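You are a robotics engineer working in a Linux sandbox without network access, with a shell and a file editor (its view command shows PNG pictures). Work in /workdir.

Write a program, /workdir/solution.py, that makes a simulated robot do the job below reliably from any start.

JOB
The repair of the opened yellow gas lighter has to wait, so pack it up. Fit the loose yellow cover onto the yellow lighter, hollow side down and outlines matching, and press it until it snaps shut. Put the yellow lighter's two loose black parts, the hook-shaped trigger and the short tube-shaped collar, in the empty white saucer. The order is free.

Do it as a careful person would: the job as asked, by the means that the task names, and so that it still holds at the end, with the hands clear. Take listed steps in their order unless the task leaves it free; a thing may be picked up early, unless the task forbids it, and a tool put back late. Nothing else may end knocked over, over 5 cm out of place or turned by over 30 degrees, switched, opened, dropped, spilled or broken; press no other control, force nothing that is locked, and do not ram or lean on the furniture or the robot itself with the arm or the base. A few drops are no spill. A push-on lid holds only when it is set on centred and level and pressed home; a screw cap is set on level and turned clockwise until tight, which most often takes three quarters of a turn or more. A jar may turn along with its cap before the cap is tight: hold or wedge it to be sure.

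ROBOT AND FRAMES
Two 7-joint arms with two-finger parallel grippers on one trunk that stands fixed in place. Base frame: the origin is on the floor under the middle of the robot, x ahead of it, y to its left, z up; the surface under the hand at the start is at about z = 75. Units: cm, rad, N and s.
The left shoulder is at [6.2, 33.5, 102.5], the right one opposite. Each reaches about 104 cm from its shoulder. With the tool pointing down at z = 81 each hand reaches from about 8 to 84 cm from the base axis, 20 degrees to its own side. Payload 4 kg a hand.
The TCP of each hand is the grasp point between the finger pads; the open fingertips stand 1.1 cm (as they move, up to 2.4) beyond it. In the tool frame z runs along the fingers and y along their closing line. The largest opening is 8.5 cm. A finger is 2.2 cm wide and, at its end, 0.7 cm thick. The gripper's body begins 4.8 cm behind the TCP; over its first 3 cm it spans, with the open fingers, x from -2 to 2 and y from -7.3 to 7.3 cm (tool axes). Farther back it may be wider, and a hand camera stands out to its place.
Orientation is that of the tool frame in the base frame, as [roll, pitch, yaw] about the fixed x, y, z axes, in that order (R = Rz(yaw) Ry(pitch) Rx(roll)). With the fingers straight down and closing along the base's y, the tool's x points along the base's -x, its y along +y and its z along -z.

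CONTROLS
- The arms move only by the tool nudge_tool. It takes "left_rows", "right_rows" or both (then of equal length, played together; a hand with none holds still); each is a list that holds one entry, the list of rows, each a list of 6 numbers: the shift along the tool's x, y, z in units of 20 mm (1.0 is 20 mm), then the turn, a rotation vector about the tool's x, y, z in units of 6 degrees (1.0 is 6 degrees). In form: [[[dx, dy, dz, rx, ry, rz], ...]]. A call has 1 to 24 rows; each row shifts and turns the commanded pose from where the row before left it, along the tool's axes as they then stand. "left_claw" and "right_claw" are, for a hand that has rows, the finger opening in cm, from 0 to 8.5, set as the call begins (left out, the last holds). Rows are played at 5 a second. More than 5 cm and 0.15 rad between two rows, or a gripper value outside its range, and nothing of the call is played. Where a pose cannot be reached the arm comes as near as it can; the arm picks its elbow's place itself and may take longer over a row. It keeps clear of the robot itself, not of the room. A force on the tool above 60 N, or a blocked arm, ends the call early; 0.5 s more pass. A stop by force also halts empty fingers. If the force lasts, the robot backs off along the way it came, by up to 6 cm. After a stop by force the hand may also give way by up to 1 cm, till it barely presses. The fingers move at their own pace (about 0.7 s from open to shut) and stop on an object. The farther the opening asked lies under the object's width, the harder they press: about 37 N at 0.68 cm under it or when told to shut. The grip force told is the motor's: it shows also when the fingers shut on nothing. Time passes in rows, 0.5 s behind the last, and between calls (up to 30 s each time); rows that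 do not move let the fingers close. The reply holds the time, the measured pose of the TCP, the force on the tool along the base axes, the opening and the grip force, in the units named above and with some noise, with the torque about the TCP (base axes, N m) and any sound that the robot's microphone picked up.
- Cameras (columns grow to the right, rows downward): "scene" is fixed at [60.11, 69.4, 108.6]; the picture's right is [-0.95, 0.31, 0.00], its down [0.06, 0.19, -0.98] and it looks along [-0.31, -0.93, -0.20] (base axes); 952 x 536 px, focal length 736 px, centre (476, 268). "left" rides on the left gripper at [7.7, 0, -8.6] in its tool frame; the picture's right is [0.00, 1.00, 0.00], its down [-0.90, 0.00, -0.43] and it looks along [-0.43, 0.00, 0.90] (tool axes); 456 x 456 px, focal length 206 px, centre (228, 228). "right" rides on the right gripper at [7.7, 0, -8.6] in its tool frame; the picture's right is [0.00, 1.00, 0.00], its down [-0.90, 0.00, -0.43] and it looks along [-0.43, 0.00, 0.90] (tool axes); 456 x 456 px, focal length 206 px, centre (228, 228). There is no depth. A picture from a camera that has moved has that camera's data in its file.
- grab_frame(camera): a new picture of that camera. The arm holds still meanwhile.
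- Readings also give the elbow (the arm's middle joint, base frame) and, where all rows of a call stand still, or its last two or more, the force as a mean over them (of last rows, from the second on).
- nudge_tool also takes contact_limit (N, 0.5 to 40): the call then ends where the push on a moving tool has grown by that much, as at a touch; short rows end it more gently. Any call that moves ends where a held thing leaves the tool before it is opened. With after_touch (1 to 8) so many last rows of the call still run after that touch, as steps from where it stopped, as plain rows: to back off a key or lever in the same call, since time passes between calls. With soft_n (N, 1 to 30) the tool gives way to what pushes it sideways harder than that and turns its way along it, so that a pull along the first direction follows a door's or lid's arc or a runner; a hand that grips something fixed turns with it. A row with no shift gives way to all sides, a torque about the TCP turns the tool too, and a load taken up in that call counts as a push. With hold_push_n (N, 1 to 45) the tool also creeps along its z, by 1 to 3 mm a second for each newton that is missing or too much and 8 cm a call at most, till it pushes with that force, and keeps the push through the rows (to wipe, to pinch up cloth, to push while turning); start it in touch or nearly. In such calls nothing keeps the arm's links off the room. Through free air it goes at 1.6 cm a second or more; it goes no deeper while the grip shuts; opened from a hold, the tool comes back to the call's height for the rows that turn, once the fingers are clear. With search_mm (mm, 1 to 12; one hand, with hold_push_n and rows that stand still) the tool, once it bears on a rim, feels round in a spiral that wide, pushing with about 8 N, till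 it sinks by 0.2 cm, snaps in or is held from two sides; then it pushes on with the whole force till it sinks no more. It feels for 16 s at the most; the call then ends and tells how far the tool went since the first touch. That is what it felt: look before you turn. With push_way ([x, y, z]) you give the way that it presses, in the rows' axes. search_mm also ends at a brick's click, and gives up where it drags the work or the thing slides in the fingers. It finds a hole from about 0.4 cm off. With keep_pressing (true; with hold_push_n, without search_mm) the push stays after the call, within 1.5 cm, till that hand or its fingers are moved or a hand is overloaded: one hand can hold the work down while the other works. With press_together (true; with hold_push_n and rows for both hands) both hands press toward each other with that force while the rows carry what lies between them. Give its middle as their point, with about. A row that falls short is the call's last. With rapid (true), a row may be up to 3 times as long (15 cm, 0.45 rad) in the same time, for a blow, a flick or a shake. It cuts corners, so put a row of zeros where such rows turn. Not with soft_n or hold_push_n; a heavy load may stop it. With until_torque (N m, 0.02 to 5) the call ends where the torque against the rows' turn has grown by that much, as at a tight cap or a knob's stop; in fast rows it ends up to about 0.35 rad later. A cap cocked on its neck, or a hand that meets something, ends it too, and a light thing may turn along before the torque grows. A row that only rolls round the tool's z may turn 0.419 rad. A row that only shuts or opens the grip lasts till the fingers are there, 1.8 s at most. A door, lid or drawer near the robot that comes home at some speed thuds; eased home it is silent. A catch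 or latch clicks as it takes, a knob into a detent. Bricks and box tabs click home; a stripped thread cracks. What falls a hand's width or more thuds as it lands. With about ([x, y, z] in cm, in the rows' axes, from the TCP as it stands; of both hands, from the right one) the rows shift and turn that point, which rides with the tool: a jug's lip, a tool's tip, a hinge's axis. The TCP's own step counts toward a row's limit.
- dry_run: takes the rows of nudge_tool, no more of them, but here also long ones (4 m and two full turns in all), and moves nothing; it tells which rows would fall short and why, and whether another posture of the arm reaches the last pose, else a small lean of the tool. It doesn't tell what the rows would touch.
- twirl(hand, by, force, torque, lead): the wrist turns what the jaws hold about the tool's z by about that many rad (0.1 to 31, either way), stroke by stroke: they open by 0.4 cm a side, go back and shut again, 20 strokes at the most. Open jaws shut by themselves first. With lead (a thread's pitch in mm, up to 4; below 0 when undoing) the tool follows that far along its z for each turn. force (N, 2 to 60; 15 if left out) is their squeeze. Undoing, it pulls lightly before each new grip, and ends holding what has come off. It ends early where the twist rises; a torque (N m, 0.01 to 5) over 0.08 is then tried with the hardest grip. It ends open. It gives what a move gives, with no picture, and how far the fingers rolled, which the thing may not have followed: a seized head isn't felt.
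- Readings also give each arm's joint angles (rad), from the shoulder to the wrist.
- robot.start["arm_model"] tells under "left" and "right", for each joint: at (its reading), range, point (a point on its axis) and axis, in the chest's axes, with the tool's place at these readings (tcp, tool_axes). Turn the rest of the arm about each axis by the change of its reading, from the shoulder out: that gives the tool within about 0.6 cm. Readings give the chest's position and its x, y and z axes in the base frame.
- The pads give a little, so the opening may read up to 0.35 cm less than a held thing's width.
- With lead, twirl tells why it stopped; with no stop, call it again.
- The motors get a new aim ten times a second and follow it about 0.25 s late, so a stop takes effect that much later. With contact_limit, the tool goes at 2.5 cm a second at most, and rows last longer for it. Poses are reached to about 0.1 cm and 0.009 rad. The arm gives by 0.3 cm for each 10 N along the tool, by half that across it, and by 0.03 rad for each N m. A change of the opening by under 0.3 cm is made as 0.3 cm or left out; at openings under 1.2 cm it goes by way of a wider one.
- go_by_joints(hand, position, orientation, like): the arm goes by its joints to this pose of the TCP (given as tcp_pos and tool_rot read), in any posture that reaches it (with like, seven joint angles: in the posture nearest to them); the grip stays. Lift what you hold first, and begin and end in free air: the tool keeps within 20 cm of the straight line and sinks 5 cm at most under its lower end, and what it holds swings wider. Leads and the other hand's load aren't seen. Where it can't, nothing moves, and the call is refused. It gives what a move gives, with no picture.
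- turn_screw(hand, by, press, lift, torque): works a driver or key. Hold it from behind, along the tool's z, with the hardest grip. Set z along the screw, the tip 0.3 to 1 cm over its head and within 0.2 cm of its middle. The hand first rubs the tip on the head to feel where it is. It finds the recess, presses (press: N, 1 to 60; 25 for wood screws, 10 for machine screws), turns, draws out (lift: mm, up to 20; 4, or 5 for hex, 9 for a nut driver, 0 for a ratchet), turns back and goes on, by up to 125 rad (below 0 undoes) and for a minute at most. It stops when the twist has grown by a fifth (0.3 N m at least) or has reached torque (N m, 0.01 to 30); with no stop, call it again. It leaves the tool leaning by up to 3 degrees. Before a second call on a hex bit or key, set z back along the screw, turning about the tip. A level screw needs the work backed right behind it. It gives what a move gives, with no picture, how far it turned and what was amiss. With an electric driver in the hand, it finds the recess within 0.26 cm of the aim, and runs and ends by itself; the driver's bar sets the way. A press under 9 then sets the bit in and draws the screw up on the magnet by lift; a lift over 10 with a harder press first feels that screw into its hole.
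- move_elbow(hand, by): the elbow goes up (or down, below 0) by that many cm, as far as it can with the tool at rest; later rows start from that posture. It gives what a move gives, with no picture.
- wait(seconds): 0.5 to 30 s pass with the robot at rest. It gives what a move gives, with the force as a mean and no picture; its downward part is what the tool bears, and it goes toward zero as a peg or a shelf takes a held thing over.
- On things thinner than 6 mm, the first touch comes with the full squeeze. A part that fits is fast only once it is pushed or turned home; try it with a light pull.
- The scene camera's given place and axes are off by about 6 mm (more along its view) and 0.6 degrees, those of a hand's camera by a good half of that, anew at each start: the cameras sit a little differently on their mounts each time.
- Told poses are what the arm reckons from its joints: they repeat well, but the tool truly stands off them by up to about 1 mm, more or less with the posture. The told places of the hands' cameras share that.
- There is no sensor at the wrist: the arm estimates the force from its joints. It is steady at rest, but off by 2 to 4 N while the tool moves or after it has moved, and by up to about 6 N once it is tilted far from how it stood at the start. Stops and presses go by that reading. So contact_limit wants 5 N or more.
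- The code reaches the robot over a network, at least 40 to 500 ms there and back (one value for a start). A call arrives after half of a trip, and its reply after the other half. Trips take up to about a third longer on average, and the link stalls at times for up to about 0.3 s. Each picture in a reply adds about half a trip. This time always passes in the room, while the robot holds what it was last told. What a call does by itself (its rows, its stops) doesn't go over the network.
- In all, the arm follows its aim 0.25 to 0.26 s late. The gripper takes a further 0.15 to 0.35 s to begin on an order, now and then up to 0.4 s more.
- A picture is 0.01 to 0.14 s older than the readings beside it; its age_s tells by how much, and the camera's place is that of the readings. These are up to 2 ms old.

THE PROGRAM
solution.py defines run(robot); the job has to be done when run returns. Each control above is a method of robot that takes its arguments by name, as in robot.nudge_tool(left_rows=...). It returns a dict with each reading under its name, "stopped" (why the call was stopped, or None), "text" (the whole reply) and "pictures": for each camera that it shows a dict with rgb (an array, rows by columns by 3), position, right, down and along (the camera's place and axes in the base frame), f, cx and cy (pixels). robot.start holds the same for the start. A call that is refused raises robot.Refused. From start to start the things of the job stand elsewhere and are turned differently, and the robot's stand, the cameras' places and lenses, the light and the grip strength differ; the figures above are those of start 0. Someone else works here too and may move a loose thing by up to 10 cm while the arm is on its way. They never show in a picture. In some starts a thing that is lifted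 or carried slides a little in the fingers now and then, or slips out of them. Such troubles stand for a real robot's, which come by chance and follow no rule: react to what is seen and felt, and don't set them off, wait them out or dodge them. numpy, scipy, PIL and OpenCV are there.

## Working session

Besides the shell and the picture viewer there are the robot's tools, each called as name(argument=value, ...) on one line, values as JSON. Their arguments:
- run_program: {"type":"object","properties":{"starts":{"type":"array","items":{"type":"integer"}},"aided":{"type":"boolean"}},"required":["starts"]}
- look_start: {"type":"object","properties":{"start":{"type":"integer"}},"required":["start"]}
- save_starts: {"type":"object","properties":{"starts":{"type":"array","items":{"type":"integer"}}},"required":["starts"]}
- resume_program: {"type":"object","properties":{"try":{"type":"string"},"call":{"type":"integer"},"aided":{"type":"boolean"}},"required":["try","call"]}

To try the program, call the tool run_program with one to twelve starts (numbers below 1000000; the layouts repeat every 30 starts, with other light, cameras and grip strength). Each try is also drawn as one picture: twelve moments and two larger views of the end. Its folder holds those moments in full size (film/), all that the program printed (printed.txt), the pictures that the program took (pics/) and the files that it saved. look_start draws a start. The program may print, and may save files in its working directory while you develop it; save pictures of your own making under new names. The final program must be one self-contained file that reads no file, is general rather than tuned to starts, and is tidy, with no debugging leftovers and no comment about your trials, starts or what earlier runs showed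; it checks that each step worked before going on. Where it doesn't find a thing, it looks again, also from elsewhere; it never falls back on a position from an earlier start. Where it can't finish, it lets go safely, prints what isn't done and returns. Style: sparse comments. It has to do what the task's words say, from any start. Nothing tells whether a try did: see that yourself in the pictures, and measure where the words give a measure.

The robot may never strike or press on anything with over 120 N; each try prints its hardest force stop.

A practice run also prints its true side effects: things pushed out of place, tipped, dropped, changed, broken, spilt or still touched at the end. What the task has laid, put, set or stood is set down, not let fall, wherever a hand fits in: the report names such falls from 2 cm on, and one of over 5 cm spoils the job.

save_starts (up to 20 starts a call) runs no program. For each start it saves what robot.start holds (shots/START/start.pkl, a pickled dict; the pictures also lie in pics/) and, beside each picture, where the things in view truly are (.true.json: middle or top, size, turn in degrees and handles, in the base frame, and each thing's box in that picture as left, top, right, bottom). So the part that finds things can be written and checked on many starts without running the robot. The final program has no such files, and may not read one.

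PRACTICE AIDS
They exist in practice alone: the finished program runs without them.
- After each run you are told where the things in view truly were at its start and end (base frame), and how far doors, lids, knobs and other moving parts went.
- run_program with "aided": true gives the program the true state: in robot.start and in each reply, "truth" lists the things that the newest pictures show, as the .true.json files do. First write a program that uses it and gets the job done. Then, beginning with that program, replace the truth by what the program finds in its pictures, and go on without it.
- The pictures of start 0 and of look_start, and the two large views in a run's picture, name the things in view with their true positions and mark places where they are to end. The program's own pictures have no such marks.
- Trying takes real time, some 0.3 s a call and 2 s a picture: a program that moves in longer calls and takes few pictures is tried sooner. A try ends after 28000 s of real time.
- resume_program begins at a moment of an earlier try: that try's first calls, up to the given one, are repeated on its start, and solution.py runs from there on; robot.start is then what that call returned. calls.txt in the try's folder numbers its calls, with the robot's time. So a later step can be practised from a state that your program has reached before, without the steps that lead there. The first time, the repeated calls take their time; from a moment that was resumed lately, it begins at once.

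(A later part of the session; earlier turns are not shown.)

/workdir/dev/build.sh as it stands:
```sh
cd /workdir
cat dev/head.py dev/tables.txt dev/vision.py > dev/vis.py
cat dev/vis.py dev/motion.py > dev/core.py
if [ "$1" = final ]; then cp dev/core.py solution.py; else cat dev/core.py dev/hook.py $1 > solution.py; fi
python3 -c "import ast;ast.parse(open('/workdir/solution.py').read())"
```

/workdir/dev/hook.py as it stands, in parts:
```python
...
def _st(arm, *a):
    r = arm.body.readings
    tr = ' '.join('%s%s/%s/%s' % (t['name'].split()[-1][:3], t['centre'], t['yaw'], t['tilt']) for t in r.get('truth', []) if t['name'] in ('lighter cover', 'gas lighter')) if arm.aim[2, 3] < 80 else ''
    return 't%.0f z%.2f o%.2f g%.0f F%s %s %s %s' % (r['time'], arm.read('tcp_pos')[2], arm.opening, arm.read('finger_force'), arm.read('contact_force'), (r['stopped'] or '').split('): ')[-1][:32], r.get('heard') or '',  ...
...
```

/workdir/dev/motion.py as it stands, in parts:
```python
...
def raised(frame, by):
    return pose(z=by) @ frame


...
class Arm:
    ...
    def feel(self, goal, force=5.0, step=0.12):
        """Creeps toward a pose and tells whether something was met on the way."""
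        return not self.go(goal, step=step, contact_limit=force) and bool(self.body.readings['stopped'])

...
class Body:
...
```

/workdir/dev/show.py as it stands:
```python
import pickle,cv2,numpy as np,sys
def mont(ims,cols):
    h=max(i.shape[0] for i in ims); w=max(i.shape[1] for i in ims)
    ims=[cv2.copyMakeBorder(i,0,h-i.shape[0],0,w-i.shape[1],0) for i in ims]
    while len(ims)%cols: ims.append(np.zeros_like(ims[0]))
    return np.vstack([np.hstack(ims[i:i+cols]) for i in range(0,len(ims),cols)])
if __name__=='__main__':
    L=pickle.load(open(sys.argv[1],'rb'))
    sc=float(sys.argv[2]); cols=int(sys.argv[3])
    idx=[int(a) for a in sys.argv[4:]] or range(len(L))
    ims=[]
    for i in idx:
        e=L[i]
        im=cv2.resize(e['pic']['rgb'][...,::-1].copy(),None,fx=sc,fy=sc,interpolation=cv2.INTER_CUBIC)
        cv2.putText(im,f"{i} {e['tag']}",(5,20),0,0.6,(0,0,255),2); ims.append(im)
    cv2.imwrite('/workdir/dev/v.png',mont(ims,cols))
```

```bash
cd /workdir; sed -n 14,225p runs/010_start6/trace.txt | cut -c1-260
```

```text
look 4 <54.17 -8.18 102.96 y0.1 l-0.1,-17.3>
go (right <54.00 -0.00 103.00 y0.0 l0.0,-17.2> 8.50 4.00)  -> True t32 z102.95 o8.52 g0 F[-1.4, -0.7, -0.2]   
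look 5 <54.08 -0.16 102.94 y0.1 l-0.1,-17.1>
see_shells (#1 lighter [39.21 14.08] 32)  -> ((1.89 <36.14 7.93 76.43 y12.9 l0.0,0.2>)) 
see_shells (#0 lighter [39.21 14.08] 32)  -> ((1.92 <36.11 7.92 76.38 y13.0 l-0.0,0.1>)) 
see_shells (#3 lighter [ 39.26 -23.96] 32)  -> ((1.87 <35.61 8.10 75.44 y12.4 l-0.0,0.0>)) 
see_shells (#2 lighter [ 39.26 -23.96] 32)  -> ((1.85 <35.60 8.07 75.56 y12.1 l0.1,0.0>)) 
see_shells (#5 lighter [56.76 -8.1 ] 32)  -> ((1.90 <35.47 8.06 75.26 y12.7 l-0.1,0.1>)) 
see_shells (#4 lighter [56.76 -8.1 ] 32)  -> () 
go (right <54.00 -0.00 103.00 y0.0 l0.0,-17.2>)  -> True t40 z102.94 o8.52 g0 F[-1.0, 0.0, -0.1]   
go (right <32.00 -48.00 103.00 y0.0 l0.0,0.0>)  -> True t43 z102.97 o8.52 g0 F[-0.8, 0.5, -0.3]   
go (left <33.07 10.52 91.00 y-40.5 l0.0,0.0> 8.50 4.00)  -> True t46 z90.79 o8.52 g0 F[-0.2, 0.3, 0.8]   
look 6 <33.08 10.54 90.86 y-40.6 l-0.2,-0.1>
see_shells (#6 lighter [36.11  7.92] 16) {'lean_spread': '(0.03 0.03)'} -> ((1.88 <36.11 7.83 76.39 y12.8 l-0.8,0.4>)) 
see_shells (#1 cover [39.21 14.08] 32)  -> ((1.98 <42.79 23.70 75.41 y-89.8 l0.0,-0.0>)) 
see_shells (#0 cover [39.21 14.08] 32)  -> ((1.99 <42.76 23.75 75.30 y-89.8 l0.0,-0.0>) (0.93 <34.28 7.24 75.10 y12.1 l0.0,-0.0>)) 
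see_shells (#3 cover [ 39.26 -23.96] 32)  -> ((0.96 <36.94 7.88 75.82 y12.9 l-0.0,0.0>)) 
see_shells (#2 cover [ 39.26 -23.96] 32)  -> () 
see_shells (#5 cover [56.76 -8.1 ] 32)  -> () 
see_shells (#4 cover [56.76 -8.1 ] 32)  -> ((1.50 <42.29 23.91 74.48 y-90.1 l-0.1,-0.0>)) 
go (left <38.89 24.78 91.00 y-14.9 l0.0,0.0> 8.50 4.00)  -> True t55 z90.91 o8.52 g0 F[0.5, -0.2, -0.1]   
look 7 <38.86 24.91 90.88 y-15.0 l-0.4,-0.0>
see_shells (#7 cover [42.76 23.75] 16) {'lean_spread': '(0.03 0.03)'} -> ((1.98 <42.87 23.68 75.57 y-89.8 l0.2,0.0>)) 
go (left <42.87 23.27 82.50 y-89.8 l0.0,0.0> 8.50 4.00)  -> True t59 z82.42 o8.52 g0 F[0.0, -0.1, 1.0]   
look 8 <42.91 23.25 82.42 y-89.8 l-0.1,0.2>
see_shells (#8 cover [42.87 23.68] 12) {'lean_spread': '(0.10 0.10)'} -> ((1.92 <42.61 23.41 75.58 y-89.8 l0.5,-0.0>)) 
go (left <42.61 23.01 78.95 y-89.8 l0.0,0.0>) {'claw': '5.60'} -> True t63 z78.88 o5.64 g0 F[-0.3, 1.3, 0.6]   lig[41.3, 9.2, 75.7]/13.0/0 cov[42.5, 23.7, 75.5]/-90.0/0
go (left <42.61 23.01 76.15 y-89.8 l0.0,0.0>) {'step': '0.12', 'contact_limit': '5.00'} -> False t68 z76.98 o5.64 g0 F[0.0, 0.4, 2.0] the force on the tool changed by  lig[41.3, 9.2, 75.7]/13.0/0 cov[42.5, 23.7, 75.5]/-90.0/0
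go (left <42.61 23.01 77.34 y-89.8 l0.0,0.0>)  -> True t69 z77.27 o5.64 g0 F[-0.3, 0.7, 1.6]   lig[41.3, 9.2, 75.7]/13.0/0 cov[42.5, 23.7, 75.5]/-90.0/0
set_claw (left 0)  -> None t71 z77.27 o4.20 g37 F[-0.3, 0.5, 1.0]   lig[41.3, 9.2, 75.7]/13.0/0 cov[42.5, 23.7, 75.5]/-90.0/0
pick ( left <0.40 0.00 2.35 y0.0 l0.0,0.0>)  -> True 
go (left <42.61 23.01 80.35 y-89.8 l0.0,0.0>) {'step': '1'} -> True t73 z80.34 o4.20 g38 F[1.1, -0.2, 0.0]   
go (left <31.18 13.40 80.31 y12.8 l-0.8,0.4>) {'step': '3'} -> False t75 z80.34 o1.84 g2 F[1.0, 0.8, 1.1] the held thing left the tool; th  
sight_lighter ( left <0.40 0.00 2.35 y0.0 l0.0,0.0> <-0.40 0.00 -2.35 y0.0 l0.0,0.0>)  -> None 
set_claw (left 3.04)  -> None t77 z80.35 o3.08 g0 F[1.1, 1.3, 1.6]   
go (left <38.53 19.57 82.50 y-53.0 l-0.1,-0.2>)  -> True t78 z82.48 o3.08 g0 F[0.4, -0.2, -0.4]   
go (left <38.54 19.57 82.50 y-53.0 l0.0,0.0> 8.50 4.00)  -> True t80 z82.49 o8.52 g0 F[0.5, -0.5, -0.4]   
look 9 <38.57 19.70 82.49 y-53.0 l-0.2,0.0>
see_shells (#9 cover [38.3  19.89] 12) {'lean_spread': '(0.10 0.10)'} -> ((1.88 <40.25 20.66 75.58 y-69.4 l0.5,0.0>) (0.95 <40.79 19.50 75.53 y-69.3 l4.7,8.2>) (0.91 <39.33 22.53 75.23 y-70.4 l-11.9,-3.3>)) 
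go (left <40.39 20.27 82.50 y-69.4 l0.0,0.0> 8.50 4.00)  -> True t83 z82.51 o8.52 g0 F[0.2, 0.4, 0.6]   
look 10 <40.52 20.37 82.45 y-69.4 l-0.1,-0.1>
see_shells (#10 cover [40.25 20.66] 12) {'lean_spread': '(0.10 0.10)'} -> ((1.87 <40.17 20.56 75.63 y-69.4 l0.7,0.0>) (0.92 <40.78 19.23 75.73 y-69.2 l3.6,12.7>)) 
go (left <40.31 20.18 78.95 y-69.4 l0.0,0.0>) {'claw': '5.60'} -> True t86 z78.98 o5.64 g0 F[-0.6, 0.4, 0.7]   lig[41.3, 9.2, 75.7]/13.0/0 cov[40.0, 20.8, 75.5]/-70.0/0
go (left <40.31 20.18 76.15 y-69.4 l0.0,0.0>) {'step': '0.12', 'contact_limit': '5.00'} -> False t91 z76.98 o5.64 g0 F[-0.3, 0.6, 1.6] the force on the tool changed by  lig[41.3, 9.2, 75.7]/13.0/0 cov[40.0, 20.8, 75.5]/-70.0/0
go (left <40.31 20.18 77.34 y-69.4 l0.0,0.0>)  -> True t92 z77.36 o5.64 g0 F[1.1, 0.7, 0.2]   lig[41.3, 9.2, 75.7]/13.0/0 cov[40.0, 20.8, 75.5]/-70.0/0
set_claw (left 0)  -> None t95 z77.33 o4.20 g37 F[-0.4, 0.7, 0.5]   lig[41.3, 9.2, 75.7]/13.0/0 cov[40.0, 20.7, 75.5]/-70.0/0
pick ( left <0.40 0.00 2.35 y0.0 l0.0,0.0>)  -> True 
go (left <40.31 20.18 80.35 y-69.4 l0.0,0.0>) {'step': '1'} -> True t96 z80.31 o4.20 g37 F[-0.4, 0.6, 0.3]   
go (left <31.18 13.40 80.31 y12.8 l-0.8,0.4>) {'step': '3'} -> False t99 z80.35 o1.68 g2 F[-0.2, 1.4, 1.2] the held thing left the tool; th  
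sight_lighter ( left <0.40 0.00 2.35 y0.0 l0.0,0.0> <-0.40 0.00 -2.35 y0.0 l0.0,0.0>)  -> None 
set_claw (left 2.88)  -> None t102 z80.35 o2.88 g0 F[0.1, 1.2, 1.3]   
go (left <33.10 14.89 82.50 y-4.1 l-0.8,0.2>)  -> True t103 z82.53 o2.88 g0 F[0.5, 0.0, -1.3]   
go (left <33.09 14.86 82.50 y-4.1 l0.0,0.0> 8.50 4.00)  -> True t105 z82.51 o8.52 g0 F[1.7, 0.2, 0.9]   
look 11 <33.09 15.03 82.49 y-4.1 l-0.1,0.1>
see_shells (#11 cover [32.69 14.89] 12) {'lean_spread': '(0.10 0.10)'} -> ((1.89 <34.03 16.96 75.51 y-20.3 l0.5,0.2>)) 
go (left <34.41 16.80 82.50 y-20.3 l0.0,0.0> 8.50 4.00)  -> True t108 z82.52 o8.52 g0 F[0.0, -0.9, -0.9]   
look 12 <34.44 16.98 82.51 y-20.2 l-0.0,0.1>
see_shells (#12 cover [34.03 16.96] 12) {'lean_spread': '(0.10 0.10)'} -> ((1.89 <34.01 16.84 75.51 y-20.3 l1.0,0.3>)) 
go (left <34.38 16.70 78.95 y-20.3 l0.0,0.0>) {'claw': '5.60'} -> True t111 z79.00 o5.59 g0 F[-0.5, -0.5, 0.5]   lig[41.3, 9.2, 75.7]/13.0/0 cov[33.7, 16.8, 75.5]/-21.0/0
go (left <34.38 16.70 76.15 y-20.3 l0.0,0.0>) {'step': '0.12', 'contact_limit': '5.00'} -> False t116 z76.98 o5.59 g0 F[1.1, 0.2, 0.4] the force on the tool changed by  lig[41.3, 9.2, 75.7]/13.0/0 cov[33.7, 16.8, 75.5]/-21.0/0
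go (left <34.38 16.70 77.34 y-20.3 l0.0,0.0>)  -> True t117 z77.31 o5.59 g0 F[0.4, 0.9, -0.5]   lig[41.3, 9.2, 75.7]/13.0/0 cov[33.7, 16.8, 75.5]/-21.0/0
set_claw (left 0)  -> None t119 z77.31 o4.20 g38 F[-0.5, 1.5, -0.6]   lig[41.3, 9.2, 75.7]/13.0/0 cov[33.7, 16.9, 75.5]/-21.0/0
pick ( left <0.40 0.00 2.35 y0.0 l0.0,0.0>)  -> True 
go (left <34.38 16.70 80.35 y-20.3 l0.0,0.0>) {'step': '1'} -> True t121 z80.35 o3.55 g2 F[0.6, 0.1, -0.9]   
set_claw (left 4.75)  -> None t123 z80.36 o4.68 g0 F[0.9, 0.0, -1.0]   
go (left <34.38 16.70 82.50 y-20.3 l0.0,0.0>)  -> True t125 z82.52 o4.68 g0 F[0.0, 1.2, -0.1]   
go (left <34.38 16.70 82.50 y-20.3 l0.0,0.0> 8.50 4.00)  -> True t126 z82.48 o8.47 g0 F[0.1, 1.1, 0.0]   
look 13 <34.37 16.89 82.47 y-20.6 l-0.1,0.0>
see_shells (#13 cover [34.01 16.84] 12) {'lean_spread': '(0.10 0.10)'} -> ((1.88 <34.53 17.30 75.54 y-26.7 l0.2,0.3>) (0.97 <32.94 17.93 75.32 y-27.2 l-5.1,-9.2>)) 
go (left <34.90 17.12 82.50 y-26.7 l0.0,0.0> 8.50 4.00)  -> True t129 z82.51 o8.47 g0 F[-0.1, 0.5, -0.2]   
look 14 <34.91 17.26 82.49 y-26.9 l-0.0,-0.0>
see_shells (#14 cover [34.53 17.3 ] 12) {'lean_spread': '(0.10 0.10)'} -> ((1.89 <34.53 17.26 75.54 y-26.7 l0.9,0.1>) (0.97 <33.08 17.85 75.24 y-27.2 l-4.1,-7.8>)) 
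go (left <34.89 17.08 78.95 y-26.7 l0.0,0.0>) {'claw': '5.60'} -> True t132 z78.91 o5.59 g0 F[-0.1, 1.5, 0.2]   lig[41.3, 9.2, 75.7]/13.0/0 cov[34.2, 17.3, 75.5]/-27.0/0
go (left <34.89 17.08 76.15 y-26.7 l0.0,0.0>) {'step': '0.12', 'contact_limit': '5.00'} -> False t137 z76.99 o5.59 g0 F[0.5, 0.7, 0.0] the force on the tool changed by  lig[41.3, 9.2, 75.7]/13.0/0 cov[34.2, 17.3, 75.5]/-27.0/0
go (left <34.89 17.08 77.35 y-26.7 l0.0,0.0>)  -> True t138 z77.36 o5.59 g0 F[0.2, 0.0, -0.8]   lig[41.3, 9.2, 75.7]/13.0/0 cov[34.2, 17.3, 75.5]/-27.0/0
set_claw (left 0)  -> None t140 z77.36 o4.20 g37 F[0.3, -0.4, -0.7]   lig[41.3, 9.2, 75.7]/13.0/0 cov[34.2, 17.3, 75.5]/-27.0/0
pick ( left <0.40 0.00 2.35 y0.0 l0.0,0.0>)  -> True 
go (left <34.89 17.08 80.35 y-26.7 l0.0,0.0>) {'step': '1'} -> True t142 z80.35 o4.20 g37 F[-0.7, 0.0, -0.4]   
go (left <31.18 13.40 80.31 y12.8 l-0.8,0.4>) {'step': '3'} -> True t144 z80.28 o4.20 g38 F[-0.2, -0.1, 0.3]   
look 15 <31.15 13.57 80.28 y12.8 l-0.9,0.1>
see_shells (#15 cover [30.76 13.45] 3 77.94 (0.03 0.15))  -> ((1.14 <30.84 13.39 78.56 y12.6 l0.4,1.5>)) 
held_cover ( #15 <-0.40 0.00 -2.35 y0.0 l0.0,0.0>)  -> <-0.33 -0.08 -1.72 y-0.1 l1.5,1.0> 
see_shells (#15 lighter [36.11  7.83] 12)  -> ((1.46 <36.16 8.23 76.57 y12.9 l-0.0,0.2>)) 
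sight_lighter ( left <0.40 0.00 2.35 y0.0 l0.0,0.0> <-0.40 0.00 -2.35 y0.0 l0.0,0.0>)  -> <-0.33 -0.08 -1.72 y-0.1 l1.5,1.0> 
go (left <36.44 8.42 80.29 y13.0 l-1.3,-1.1>) {'step': '2'} -> True t147 z80.24 o4.20 g38 F[-0.6, 0.2, 0.3]   
go (left <36.44 8.42 79.19 y13.0 l-1.3,-1.1>) {'step': '0.40'} -> True t149 z79.19 o4.20 g38 F[-0.2, 0.2, 0.9]   lig[41.3, 9.2, 75.7]/13.0/0 cov[35.8, 8.2, 77.3]/13.0/2
look 16 <36.38 8.62 79.19 y13.1 l-1.3,-1.1>
see_shells (#16 cover [36.11  8.43] 3 77.46 (0.03 0.15))  -> () 
held_cover ( #16 <-0.33 -0.08 -1.72 y-0.1 l1.5,1.0>)  -> None 
lower_cover ( left <-0.33 -0.08 -1.72 y-0.1 l1.5,1.0>)  -> False 
go (left <36.44 8.42 80.35 y13.0 l-1.3,-1.1>) {'step': '1'} -> True t151 z80.33 o4.20 g38 F[0.6, 0.7, -1.2]   
go (left <31.21 13.77 80.37 y12.9 l-0.0,0.2>) {'step': '3'} -> True t153 z80.36 o4.20 g37 F[1.3, -0.5, -0.1]   
look 17 <31.22 13.93 80.34 y13.2 l0.0,0.2>
see_shells (#17 cover [30.91 13.77] 3 78.62 (0.03 0.15))  -> ((1.16 <30.92 13.78 78.64 y13.0 l1.1,1.2>)) 
held_cover ( #17 <-0.33 -0.08 -1.72 y-0.1 l1.5,1.0>)  -> <-0.32 -0.08 -1.70 y-0.2 l1.2,0.8> 
see_shells (#17 lighter [36.16  8.23] 12)  -> ((1.46 <36.17 8.22 76.54 y12.9 l-0.0,0.3>)) 
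sight_lighter ( left <0.40 0.00 2.35 y0.0 l0.0,0.0> <-0.33 -0.08 -1.72 y-0.1 l1.5,1.0>)  -> <-0.32 -0.08 -1.70 y-0.2 l1.2,0.8> 
go (left <36.44 8.40 80.24 y13.1 l-1.1,-0.8>) {'step': '2'} -> True t156 z80.19 o4.20 g37 F[0.4, 0.4, 1.1]   
go (left <36.44 8.40 79.14 y13.1 l-1.1,-0.8>) {'step': '0.40'} -> True t158 z79.11 o4.20 g38 F[1.1, 0.7, -0.1]   lig[41.3, 9.2, 75.7]/13.0/0 cov[35.9, 8.1, 77.2]/13.0/1
look 18 <36.44 8.57 79.12 y13.2 l-1.1,-0.9>
see_shells (#18 cover [36.17  8.38] 3 77.42 (0.03 0.15))  -> ((1.03 <36.17 8.38 77.39 y13.0 l-0.3,-0.2>)) 
held_cover ( #18 <-0.32 -0.08 -1.70 y-0.2 l1.2,0.8>)  -> <-0.32 -0.08 -1.73 y-0.2 l1.0,0.5> 
go (left <36.44 8.23 78.86 y12.9 l-1.0,-0.6>)  -> True t160 z78.86 o4.20 g38 F[0.7, 0.5, 0.0]   lig[41.3, 9.2, 75.7]/13.0/0 cov[35.8, 8.0, 77.0]/13.0/1
go (left <36.44 8.23 77.76 y12.9 l-1.0,-0.6>) {'step': '0.08', 'contact_limit': '5.00'} -> False t163 z78.39 o4.20 g38 F[0.4, 0.8, 1.0] the force on the tool changed by  lig[41.3, 9.2, 75.8]/13.0/1 cov[35.8, 8.0, 76.5]/13.0/1
lower_cover ( left <-0.32 -0.08 -1.70 y-0.2 l1.2,0.8>)  -> True 
go (left <36.47 8.23 76.89 y13.2 l-1.0,-0.8>) {'step': '0.10', 'contact_limit': '22'} -> False t166 z78.32 o4.20 g37 F[-0.1, 1.0, 2.2] the force on the tool changed by  lig[41.3, 9.2, 75.7]/13.0/0 cov[35.9, 7.9, 76.5]/13.0/0
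go (left <36.50 8.21 80.35 y13.4 l-1.0,-1.2>) {'step': '1'} -> True t168 z80.35 o4.20 g38 F[0.4, 0.8, -1.3]   
go (left <34.12 1.08 80.37 y12.9 l-0.0,0.3>) {'step': '3'} -> True t169 z80.32 o4.20 g38 F[0.9, 1.3, -0.2]   
look 19 <34.06 1.27 80.33 y12.6 l-0.0,0.7>
see_shells (#19 cover [33.74  1.13] 3 78.63 (0.03 0.15))  -> ((1.15 <33.74 1.15 78.74 y12.1 l2.0,3.0>)) 
held_cover ( #19 <-0.32 -0.08 -1.70 y-0.2 l1.2,0.8>)  -> <-0.31 -0.06 -1.59 y-0.5 l2.4,1.7> 
see_shells (#19 lighter [36.17  8.22] 12)  -> ((1.43 <36.13 8.23 76.37 y12.5 l-0.2,0.2>)) 
sight_lighter ( left <0.40 0.00 2.35 y0.0 l0.0,0.0> <-0.32 -0.08 -1.70 y-0.2 l1.2,0.8>)  -> <-0.31 -0.06 -1.59 y-0.5 l2.4,1.7> 
go (left <36.36 8.42 79.96 y13.0 l-2.2,-2.0>) {'step': '2'} -> True t173 z80.00 o4.20 g38 F[0.4, 0.2, -0.8]   lig[41.4, 9.2, 75.7]/12.0/0 cov[35.7, 8.1, 78.2]/12.0/1
go (left <36.36 8.42 78.86 y13.0 l-2.2,-2.0>) {'step': '0.40'} -> True t174 z78.79 o4.20 g38 F[0.3, 0.9, 1.1]   lig[41.4, 9.2, 75.7]/12.0/0 cov[35.8, 8.1, 77.0]/12.0/1
look 20 <36.31 8.58 78.80 y12.4 l-2.1,-1.3>
see_shells (#20 cover [36.05  8.39] 3 77.21 (0.03 0.15))  -> ((1.03 <36.04 8.38 77.11 y11.9 l0.4,1.3>)) 
held_cover ( #20 <-0.31 -0.06 -1.59 y-0.5 l2.4,1.7>)  -> <-0.33 -0.07 -1.69 y-0.5 l3.1,2.0> 
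go (left <36.42 8.27 78.62 y13.7 l-2.2,-2.7>)  -> True t176 z78.55 o4.20 g38 F[-0.9, 0.7, 0.5]   lig[41.3, 9.2, 75.7]/12.0/0 cov[35.8, 8.0, 76.7]/13.0/2
go (left <36.42 8.27 77.52 y13.7 l-2.2,-2.7>) {'step': '0.08', 'contact_limit': '5.00'} -> False t179 z78.34 o4.20 g38 F[-0.8, 0.8, 0.9] the force on the tool changed by  lig[41.4, 9.2, 75.8]/12.0/2 cov[35.9, 8.0, 76.5]/13.0/2
lower_cover ( left <-0.31 -0.06 -1.59 y-0.5 l2.4,1.7>)  -> False 
go (left <36.43 8.30 80.35 y13.4 l-2.3,-2.2>) {'step': '1'} -> True t180 z80.37 o4.20 g38 F[0.1, 0.2, -1.0]   
go (left <34.02 1.12 80.38 y12.5 l-0.2,0.2>) {'step': '3'} -> True t182 z80.35 o4.20 g38 F[1.2, -0.2, 0.1]   
look 21 <34.00 1.25 80.35 y12.3 l-0.1,0.0>
see_shells (#21 cover [33.7   1.12] 3 78.76 (0.03 0.15))  -> ((1.15 <33.70 1.12 78.77 y11.8 l1.9,2.7>)) 
held_cover ( #21 <-0.31 -0.06 -1.59 y-0.5 l2.4,1.7>)  -> <-0.32 -0.06 -1.58 y-0.5 l2.5,2.2> 
see_shells (#21 lighter [36.13  8.23] 12)  -> ((1.44 <36.15 8.23 76.38 y12.2 l-0.2,0.2>)) 
sight_lighter ( left <0.40 0.00 2.35 y0.0 l0.0,0.0> <-0.31 -0.06 -1.59 y-0.5 l2.4,1.7>)  -> <-0.32 -0.06 -1.58 y-0.5 l2.5,2.2> 
go (left <36.38 8.42 79.97 y12.8 l-2.2,-2.5>) {'step': '2'} -> True t185 z79.96 o4.20 g37 F[0.7, -0.7, 0.5]   lig[41.4, 9.2, 75.7]/12.0/0 cov[35.8, 8.1, 78.1]/12.0/1
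go (left <36.38 8.42 78.87 y12.8 l-2.2,-2.5>) {'step': '0.40'} -> True t187 z78.83 o4.20 g38 F[0.1, 0.6, 1.0]   lig[41.4, 9.2, 75.7]/12.0/0 cov[35.8, 8.2, 77.0]/12.0/1
look 22 <36.36 8.62 78.85 y12.8 l-2.0,-2.2>
see_shells (#22 cover [36.12  8.43] 3 77.26 (0.03 0.15))  -> ((1.03 <36.12 8.42 77.22 y12.2 l-0.4,0.1>)) 
held_cover ( #22 <-0.32 -0.06 -1.58 y-0.5 l2.5,2.2>)  -> <-0.32 -0.07 -1.62 y-0.6 l2.0,1.9> 
go (left <36.40 8.22 78.59 y12.7 l-2.3,-2.7>)  -> True t189 z78.53 o4.20 g38 F[-0.8, 1.0, 0.8]   lig[41.4, 9.2, 75.7]/12.0/0 cov[35.8, 8.0, 76.7]/12.0/2
go (left <36.40 8.22 77.49 y12.7 l-2.3,-2.7>) {'step': '0.08', 'contact_limit': '5.00'} -> False t191 z78.34 o4.20 g38 F[-1.2, -0.3, 1.3] the force on the tool changed by  lig[41.4, 9.1, 75.8]/12.0/1 cov[35.8, 8.0, 76.5]/12.0/1
lower_cover ( left <-0.32 -0.06 -1.58 y-0.5 l2.5,2.2>)  -> False 
go (left <36.39 8.26 80.35 y12.5 l-2.1,-2.5>) {'step': '1'} -> True t193 z80.38 o4.20 g37 F[0.3, 1.2, -0.8]   
go (left <34.01 1.13 80.38 y12.2 l-0.2,0.2>) {'step': '3'} -> True t194 z80.40 o4.20 g37 F[1.2, 0.8, -1.3]   
look 23 <34.01 1.25 80.43 y12.1 l-0.7,0.1>
see_shells (#23 cover [33.71  1.11] 3 78.85 (0.03 0.15))  -> ((1.13 <33.71 1.11 78.85 y11.5 l1.5,3.2>)) 
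held_cover ( #23 <-0.32 -0.06 -1.58 y-0.5 l2.5,2.2>)  -> <-0.32 -0.06 -1.58 y-0.6 l2.8,2.6> 
see_shells (#23 lighter [36.15  8.23] 12)  -> ((1.43 <36.13 8.24 76.35 y12.0 l-0.2,0.2>) (0.80 <35.26 7.93 76.40 y12.6 l0.0,-0.0>)) 
sight_lighter ( left <0.40 0.00 2.35 y0.0 l0.0,0.0> <-0.32 -0.06 -1.58 y-0.5 l2.5,2.2>)  -> <-0.32 -0.06 -1.58 y-0.6 l2.8,2.6> 
go (left <36.34 8.44 79.93 y12.7 l-2.4,-3.0>) {'step': '2'} -> True t198 z79.97 o4.20 g37 F[0.4, 0.7, -0.1]   lig[41.4, 9.1, 75.7]/12.0/0 cov[35.8, 8.2, 78.1]/12.0/2
go (left <36.34 8.44 78.83 y12.7 l-2.4,-3.0>) {'step': '0.40'} -> True t199 z78.80 o4.20 g37 F[0.6, 0.3, 0.3]   lig[41.4, 9.1, 75.7]/12.0/0 cov[35.8, 8.1, 77.0]/12.0/2
look 24 <36.30 8.58 78.76 y12.5 l-2.6,-3.4>
see_shells (#24 cover [36.09  8.38] 3 77.18 (0.03 0.15))  -> () 
held_cover ( #24 <-0.32 -0.06 -1.58 y-0.6 l2.8,2.6>)  -> None 
lower_cover ( left <-0.32 -0.06 -1.58 y-0.6 l2.8,2.6>)  -> False 
go (left <34.89 17.08 78.83 y-26.7 l0.0,0.0>) {'step': '3'} -> True t203 z78.78 o4.20 g38 F[1.4, 0.3, 0.2]   lig[41.4, 9.1, 75.7]/11.0/0 cov[34.2, 17.3, 77.0]/-27.0/2
go (left <34.89 17.08 76.00 y-26.7 l0.0,0.0>) {'step': '0.20', 'contact_limit': '5.00'} -> False t206 z77.34 o4.20 g38 F[0.2, 0.7, 1.4] the force on the tool changed by  lig[41.4, 9.1, 75.7]/11.0/0 cov[34.3, 17.3, 75.5]/-27.0/1
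set_claw (left 5.40)  -> None t208 z77.34 o5.40 g0 F[0.4, 0.5, 1.0]   lig[41.4, 9.1, 75.7]/11.0/0 cov[34.3, 17.3, 75.5]/-28.0/0
go (left <34.95 17.04 82.50 y-26.4 l-0.3,-0.1>)  -> True t209 z82.48 o5.40 g0 F[-0.1, 1.5, 0.3]   
go (left <34.89 17.08 82.50 y-26.7 l0.0,0.0> 8.50 4.00)  -> True t211 z82.48 o8.47 g0 F[-0.5, -0.1, 0.0]   
look 25 <34.87 17.26 82.45 y-26.9 l0.1,0.0>
see_shells (#25 cover [34.53 17.26] 12) {'lean_spread': '(0.10 0.10)'} -> ((1.88 <34.59 17.27 75.54 y-27.3 l0.9,0.2>)) 
go (left <34.95 17.08 78.95 y-27.3 l0.0,0.0>) {'claw': '5.60'} -> True t214 z78.94 o5.59 g0 F[1.7, 0.3, -0.3]   lig[41.4, 9.1, 75.7]/11.0/0 cov[34.3, 17.3, 75.5]/-28.0/0
go (left <34.95 17.08 76.15 y-27.3 l0.0,0.0>) {'step': '0.12', 'contact_limit': '5.00'} -> False t218 z77.00 o5.59 g0 F[0.4, 1.2, 2.2] the force on the tool changed by  lig[41.4, 9.1, 75.7]/11.0/0 cov[34.3, 17.3, 75.5]/-28.0/0
go (left <34.95 17.08 77.36 y-27.3 l0.0,0.0>)  -> True t220 z77.33 o5.59 g0 F[0.1, -0.3, -0.5]   lig[41.4, 9.1, 75.7]/11.0/0 cov[34.3, 17.3, 75.5]/-28.0/0
set_claw (left 0)  -> None t222 z77.38 o4.20 g37 F[-0.1, -0.2, 0.5]   lig[41.4, 9.1, 75.7]/11.0/0 cov[34.3, 17.3, 75.5]/-27.0/0
pick ( left <0.40 0.00 2.35 y0.0 l0.0,0.0>)  -> True 
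go (left <34.95 17.08 80.35 y-27.3 l0.0,0.0>) {'step': '1'} -> True t224 z80.46 o4.20 g37 F[0.4, 0.0, 0.1]   
go (left <31.27 13.86 80.35 y12.0 l-0.2,0.2>) {'step': '3'} -> True t226 z80.38 o4.20 g38 F[-0.1, 0.9, -0.3]   
look 26 <31.20 14.00 80.37 y11.9 l-0.5,0.2>
see_shells (#26 cover [30.8 13.9] 3 78.03 (0.03 0.15))  -> ((1.13 <30.93 13.85 78.65 y12.1 l0.2,1.3>)) 
held_cover ( #26 <-0.40 0.00 -2.35 y0.0 l0.0,0.0>)  -> <-0.28 -0.08 -1.73 y0.1 l1.0,0.9> 
see_shells (#26 lighter [36.13  8.24] 12)  -> ((1.51 <36.18 8.28 76.55 y11.6 l-0.0,0.2>)) 
sight_lighter ( left <0.40 0.00 2.35 y0.0 l0.0,0.0> <-0.40 0.00 -2.35 y0.0 l0.0,0.0>)  -> <-0.28 -0.08 -1.73 y0.1 l1.0,0.9> 
go (left <36.42 8.44 80.28 y11.4 l-0.8,-0.9>) {'step': '2'} -> False t229 z80.36 o1.84 g2 F[0.4, 0.5, -1.0] the held thing left the tool; th  
lower_cover ( left <-0.28 -0.08 -1.73 y0.1 l1.0,0.9>)  -> False 
go (left <34.74 10.10 80.35 y11.4 l-0.7,-0.5>) {'step': '1'} -> True t230 z80.36 o0.00 g28 F[0.5, -0.3, 0.5]   
set_claw (left 1.20)  -> None t232 z80.37 o1.20 g0 F[0.6, -0.4, 0.3]   
go (left <34.74 10.10 82.50 y11.4 l-0.7,-0.5>)  -> True t233 z82.48 o1.20 g0 F[1.0, 0.7, 0.1]   
go (left <34.74 10.10 92.00 y11.4 l-0.7,-0.5>)  -> True t235 z92.07 o1.20 g0 F[0.1, 1.6, -0.4]   
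go (left <32.00 48.00 103.00 y0.0 l0.0,0.0>)  -> True t238 z102.97 o1.20 g0 F[0.2, -0.1, -0.3]   
go (right <34.76 10.07 82.50 y11.4 l0.0,0.0> 8.50 4.00)  -> True t243 z82.23 o8.52 g0 F[-1.9, 0.0, 0.2]   
look 27 <34.83 9.81 82.20 y11.5 l-0.4,0.0>
see_shells (#27 cover [34.37  9.99] 12) {'lean_spread': '(0.10 0.10)'} -> ((1.80 <31.32 12.34 74.65 y6.9 l-0.7,1.3>) (0.96 <33.01 12.53 75.48 y7.8 l-14.1,2.6>)) 
go (right <31.77 12.42 82.50 y6.9 l0.0,0.0> 8.50 4.00)  -> True t246 z82.24 o8.52 g0 F[-1.1, -1.0, -0.1]   
look 28 <31.85 12.16 82.22 y6.9 l-0.3,0.2>
see_shells (#28 cover [31.32 12.34] 12) {'lean_spread': '(0.10 0.10)'} -> ((1.78 <31.40 12.34 74.78 y6.9 l0.3,1.0>)) 
go (right <31.79 12.39 78.95 y6.9 l0.0,0.0>) {'claw': '5.60'} -> True t249 z78.74 o5.64 g0 F[-1.4, -1.3, 1.3]   lig[41.4, 9.1, 75.7]/11.0/0 cov[31.6, 12.3, 75.5]/7.0/0
go (right <31.79 12.39 76.15 y6.9 l0.0,0.0>) {'step': '0.12', 'contact_limit': '5.00'} -> False t253 z77.84 o5.64 g0 F[0.1, -1.0, 1.7] the force on the tool changed by  lig[41.4, 9.1, 75.8]/11.0/0 cov[31.6, 12.3, 75.5]/7.0/0
set_claw (right 6.84)  -> None t255 z77.85 o6.84 g0 F[0.1, -0.8, 0.8]   lig[41.3, 9.1, 75.7]/13.0/0 cov[31.6, 12.3, 75.5]/7.0/0
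go (right <31.70 12.35 82.50 y6.8 l-0.3,0.1>)  -> True t256 z82.50 o6.84 g0 F[0.4, 0.5, 1.4]   
pick ( right <0.40 0.00 2.35 y0.0 l0.0,0.0>)  -> False 
go (right <31.70 12.35 92.00 y6.8 l-0.3,0.1>)  -> True t258 z92.08 o6.84 g0 F[0.3, 0.0, 1.1]   
go (right <32.00 -48.00 103.00 y0.0 l0.0,0.0>)  -> True t262 z102.95 o6.84 g0 F[0.2, -0.3, 1.1]   
go (left <35.00 23.00 105.00 y34.4 l0.0,0.0> 8.50 4.00)  -> True t265 z105.03 o8.52 g0 F[0.4, 0.9, 0.5]   
look 29 <34.90 23.19 105.03 y34.5 l-0.2,0.3>
go (left <35.00 31.00 105.00 y34.4 l0.0,0.0> 8.50 4.00)  -> True t268 z104.99 o8.52 g0 F[0.6, 0.3, -0.4]   
look 30 <34.90 31.03 105.00 y34.5 l-0.1,0.3>
go (left <35.00 31.00 105.00 y34.4 l0.0,0.0>)  -> True t270 z104.99 o8.52 g0 F[0.5, 0.3, -0.3]   
go (left <32.00 48.00 103.00 y0.0 l0.0,0.0>)  -> True t272 z102.96 o8.52 g0 F[1.3, -0.2, 0.3]   
go (right <35.00 -15.00 105.00 y34.4 l0.0,0.0> 8.50 4.00)  -> True t276 z104.96 o8.52 g0 F[-0.5, -0.4, 0.2]   
look 31 <35.15 -15.18 104.94 y34.6 l0.0,0.0>
go (right <35.00 -7.00 105.00 y34.4 l0.0,0.0> 8.50 4.00)  -> True t278 z104.92 o8.52 g0 F[-0.7, -0.6, 0.6]   
look 32 <35.18 -7.18 104.91 y34.6 l0.0,0.0>
go (right <51.00 1.00 105.00 y35.6 l0.0,-17.2> 8.50 4.00)  -> True t280 z104.93 o8.52 g0 F[-1.7, 0.2, -0.1]   
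look 33 <51.15 0.88 105.00 y35.7 l-0.1,-17.1>
go (right <51.00 9.00 105.00 y35.6 l0.0,-17.2> 8.50 4.00)  -> True t282 z104.96 o8.52 g0 F[-1.1, -1.0, -0.6]   
look 34 <51.10 8.85 105.01 y35.7 l-0.1,-17.0>
see_saucers (#30 [35.94 23.8 ] 32)  -> () 
see_saucers (#29 [35.94 23.8 ] 32)  -> () 
see_saucers (#32 [ 36.07 -14.45] 32)  -> ((0.99 <40.07 -14.65 77.00 y0.0 l0.0,0.0>)) 
see_saucers (#31 [ 36.07 -14.45] 32)  -> ((1.00 <40.07 -14.65 77.00 y0.0 l0.0,0.0>)) 
see_saucers (#34 [53.49  1.6 ] 32)  -> ((0.80 <40.09 -14.35 77.00 y0.0 l0.0,0.0>)) 
see_saucers (#33 [53.49  1.6 ] 32)  -> ((0.93 <40.24 -14.50 77.00 y0.0 l0.0,0.0>)) 
go (right <36.58 -16.59 91.00 y29.1 l0.0,0.0> 8.50 4.00)  -> True t287 z90.95 o8.52 g0 F[0.6, 0.0, 0.3]   
look 35 <36.76 -16.66 90.89 y29.4 l0.1,-0.0>
see_saucers (#35 [ 40.07 -14.65] 12 0.65)  -> ((0.98 <40.22 -14.65 77.00 y0.0 l0.0,0.0>)) 
parts_in_saucer (#35 <40.22 -14.65 77.00 y0.0 l0.0,0.0>)  -> set() 
```

```bash
cd /workdir; sed -n 55,85p runs/010_start6/calls.txt | cut -c1-220; python3 dev/show.py runs/010_start6/log.pkl 1.2 3 15 16 18 19 20 24
```

```text
55 120.7 s nudge_tool
56 123.4 s nudge_tool
57 124.6 s nudge_tool
58 126.3 s nudge_tool
59 126.7 s grab_frame
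60 128.9 s nudge_tool
61 129.3 s grab_frame
62 131.9 s nudge_tool
63 136.8 s nudge_tool
64 137.9 s nudge_tool
65 140.4 s nudge_tool
66 141.9 s nudge_tool
67 144.1 s nudge_tool
68 144.5 s grab_frame
69 147.4 s nudge_tool
70 149.0 s nudge_tool
71 149.4 s grab_frame
72 151.4 s nudge_tool
73 152.9 s nudge_tool
74 153.4 s grab_frame
75 156.3 s nudge_tool
76 157.9 s nudge_tool
77 158.3 s grab_frame
78 160.1 s nudge_tool
79 162.8 s nudge_tool
80 166.2 s nudge_tool
81 167.7 s nudge_tool
82 169.2 s nudge_tool
83 169.7 s grab_frame
84 172.7 s nudge_tool
85 174.3 s nudge_tool
```

View /workdir/dev/v.png

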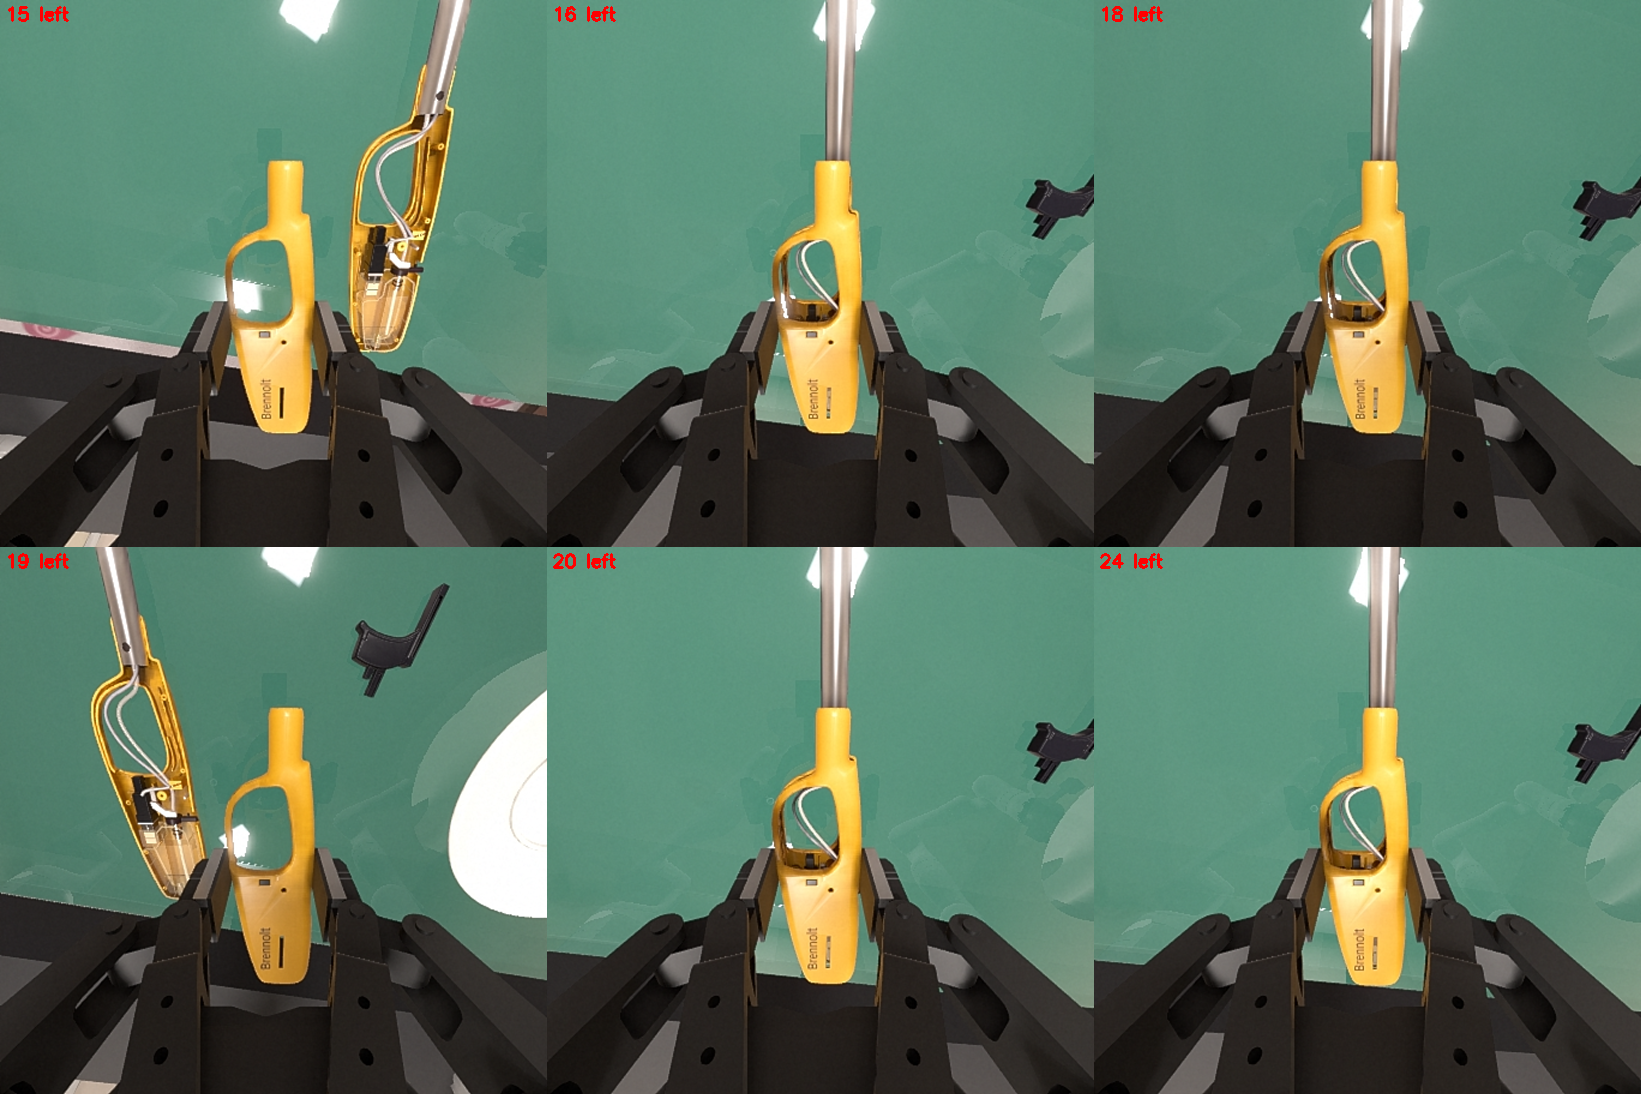

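```bash
cd /workdir; cat > dev/x1.py <<'E'
def mk(robot):
    st = dict(robot.start); st['pictures'] = {s: robot.grab_frame(camera=s)['pictures'][s] for s in ('left', 'right')}
    robot.start.update(st)
    return Body(robot)
def run(robot):
    body = mk(robot); arm = body.arms[0]
    for f in (18, 22, 25, 28, 31, 34):
        arm.feel(raised(arm.aim, -1.5), f, step=0.1)
        print(f, body.readings['text'][:600].split('truth')[0].replace('\n',' | ')[:330], _st(arm))
        if body.snapped: break
E
sh dev/build.sh dev/x1.py
```

```text
(no output)
```

resume_program(try="010_start6", call=79, aided=true)

```text
start 6: the program ran to its end; ended at 186 s after 8 calls; force stops 0; side effects: lighter is still touched; lighter cover is still touched; picture: runs/011_start6/film.png
truly, at the start (base frame, cm): gas lighter middle [41.3, 9.2, 75.7], turned 13.0 degrees; lighter trigger middle [44.7, -1.7, 75.4], turned -108.0 degrees; parts saucer middle [40.2, -14.5, 76.0], turned -11.0 degrees; lighter collar middle [74.0, -1.6, 75.9], turned -174.0 degrees; lighter cover middle [42.5, 23.7, 75.5], turned -90.0 degrees; ignition wire middle [38.7, 8.9, 76.1]; gas hose middle [38.0, 8.4, 75.6]; spare screw middle [66.5, 26.4, 75.2], turned -133.0 degrees; yellow lighter gas lever middle [35.0, 7.4, 76.1], slid to -0.0 (shut 0.0, open 0.4); yellow lighter flame lever middle [34.4, 5.9, 75.9], turned to 0.0 degrees (shut -14.0, open 14.0); tape roll middle [67.2, 34.5, 76.3], turned -70.0 degrees; small screwdriver middle [67.5, -0.7, 75.8], turned 51.0 degrees; nozzle insulator middle [63.7, 4.5, 75.4], turned -62.0 degrees; lace mat middle [70.0, 10.0, 75.0], its own corners [[57.6, 27.3, 75.0], [57.6, -7.4, 75.0], [82.4, -7.4, 75.0], [82.4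, 27.3, 75.0]], 100% lying open; tweezers middle [60.5, 47.6, 75.4], turned -8.0 degrees; tweezer arm middle [60.0, 48.1, 75.4], turned to -0.0 degrees (shut 0.0, open 4.0)
truly, at the end (base frame, cm): gas lighter middle [41.5, 9.1, 75.7], turned 12.0 degrees; lighter trigger middle [44.7, -1.7, 75.4], turned -108.0 degrees; parts saucer middle [40.2, -14.5, 76.0], turned -11.0 degrees; lighter collar middle [74.0, -1.6, 75.9], turned -174.0 degrees; lighter cover middle [36.0, 7.9, 76.4], turned 12.0 degrees; yellow lighter igniter button middle [36.1, 8.7, 75.9], slid to -0.0 (shut 0.0, open 0.4); gas hose middle [38.2, 8.4, 75.6]; ignition wire middle [38.9, 8.9, 76.1]; nozzle insulator middle [63.7, 4.5, 75.4], turned -62.0 degrees; small screwdriver middle [67.5, -0.7, 75.8], turned 51.0 degrees; lace mat middle [70.0, 10.0, 75.0], its own corners [[57.6, 27.3, 75.0], [57.6, -7.4, 75.0], [82.4, -7.4, 75.0], [82.4, 27.3, 75.0]], 100% lying open; spare screw middle [66.5, 26.4, 75.2], turned -133.0 degrees; candle snuffer middle [58.6, -51.7, 76.6], turned -78.0 degrees; case screw middle [76.6, 5.4, 75.2], turned -117.0 degrees; tape roll middle [67.2, 34.5, 76.3], turned -70.0 degrees
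truly, parts that move: yellow lighter gas lever slides from 0 (shut) to 4 (open) mm: -0 at the start, -0 to -0 on the way, -0 at the end; yellow lighter flame lever turns from -14 (shut) to 14 (open) degrees: 0 at the start, 0 to 0 on the way, 0 at the end; tweezer arm turns from 0 (shut) to 4 (open) degrees: -0 at the start, -0 to -0 on the way, -0 at the end; yellow lighter igniter button slides from 0 (shut) to 4 (open) mm: -0 at the start, -0 to -0 on the way, -0 at the end
.002, 2.053, 0.0, 0.461, -0.913] | left_elbow: [24.9, 18.3, 137.09] | right_tcp_po t167 z78.33 o4.20 g37 F[-0.2, 1.1, 1.8] the force on the tool changed by  lig[41.3, 9.2, 75.7]/13.0/0 cov[35.9, 7.9, 76.5]/13.0/0
22 time: 170.2 | left_tcp_pos: [36.53, 8.21, 78.33] | left_tool_rot: [3.124, -0.009, 0.223] | left_contact_force: [0.8, 0.9, 2.3] | left_ft_torque: [-0.16, 0.05, -0.01] | left_opening: 4.2 | left_finger_force: 37.5 | left_joint angles: [0.67, 0.607, -0.007, 2.047, -0.002, 0.468, -0.897] | left_elbow: [25.1, 18.5, 136.99] | right_tc t170 z78.33 o4.20 g38 F[0.8, 0.9, 2.3] the force on the tool changed by  lig[41.4, 9.2, 75.7]/12.0/0 cov[35.9, 7.9, 76.5]/12.0/0
25 time: 174.1 | left_tcp_pos: [36.59, 8.2, 78.18] | left_tool_rot: [3.122, -0.014, 0.232] | left_contact_force: [-0.7, 0.5, 3.5] | left_ft_torque: [-0.14, -0.02, -0.04] | left_opening: 4.2 | left_finger_force: 37.7 | left_joint angles: [0.675, 0.609, 0.0, 2.051, -0.003, 0.457, -0.904] | left_elbow: [25.09, 18.3, 137.0] | right_tcp t174 z78.18 o4.20 g38 F[-0.7, 0.5, 3.5] the force on the tool changed by  lig[41.4, 9.2, 75.7]/13.0/0 cov[35.9, 7.9, 76.5]/12.0/0
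28 time: 178.1 | left_tcp_pos: [36.63, 8.18, 78.14] | left_tool_rot: [3.12, -0.009, 0.23] | left_contact_force: [0.2, 0.8, 4.4] | left_ft_torque: [-0.1, -0.01, 0.06] | left_opening: 4.2 | left_finger_force: 38.4 | left_joint angles: [0.67, 0.611, -0.005, 2.049, -0.009, 0.459, -0.895] | left_elbow: [25.3, 18.39, 136.9] | right_tcp_p t178 z78.14 o4.20 g38 F[0.2, 0.8, 4.4] the force on the tool changed by  lig[41.5, 9.1, 75.7]/12.0/0 cov[36.0, 7.9, 76.5]/12.0/0
31 time: 182.3 | left_tcp_pos: [36.65, 8.26, 78.1] | left_tool_rot: [3.121, -0.013, 0.234] | left_contact_force: [-1.2, 1.1, 4.7] | left_ft_torque: [-0.25, -0.2, 0.02] | left_opening: 4.2 | left_finger_force: 37.7 | left_joint angles: [0.674, 0.611, 0.002, 2.051, -0.01, 0.456, -0.897] | left_elbow: [25.2, 18.41, 136.91] | right_tcp t182 z78.10 o4.20 g38 F[-1.2, 1.1, 4.7] the force on the tool changed by  lig[41.5, 9.1, 75.7]/12.0/0 cov[36.0, 8.0, 76.5]/12.0/0
34 time: 186.2 | left_tcp_pos: [36.64, 8.18, 78.02] | left_tool_rot: [3.124, -0.018, 0.231] | left_contact_force: [-4.3, 4.6, 36.3] | left_ft_torque: [0.13, 0.09, 0.02] | left_opening: 4.2 | left_finger_force: 37.9 | left_joint angles: [0.686, 0.614, 0.01, 2.049, -0.007, 0.456, -0.901] | left_elbow: [25.09, 18.11, 136.88] | right_t t186 z78.02 o4.20 g38 F[-4.3, 4.6, 36.3]   lig[41.5, 9.1, 75.7]/12.0/0 cov[36.0, 7.9, 76.4]/12.0/0
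```

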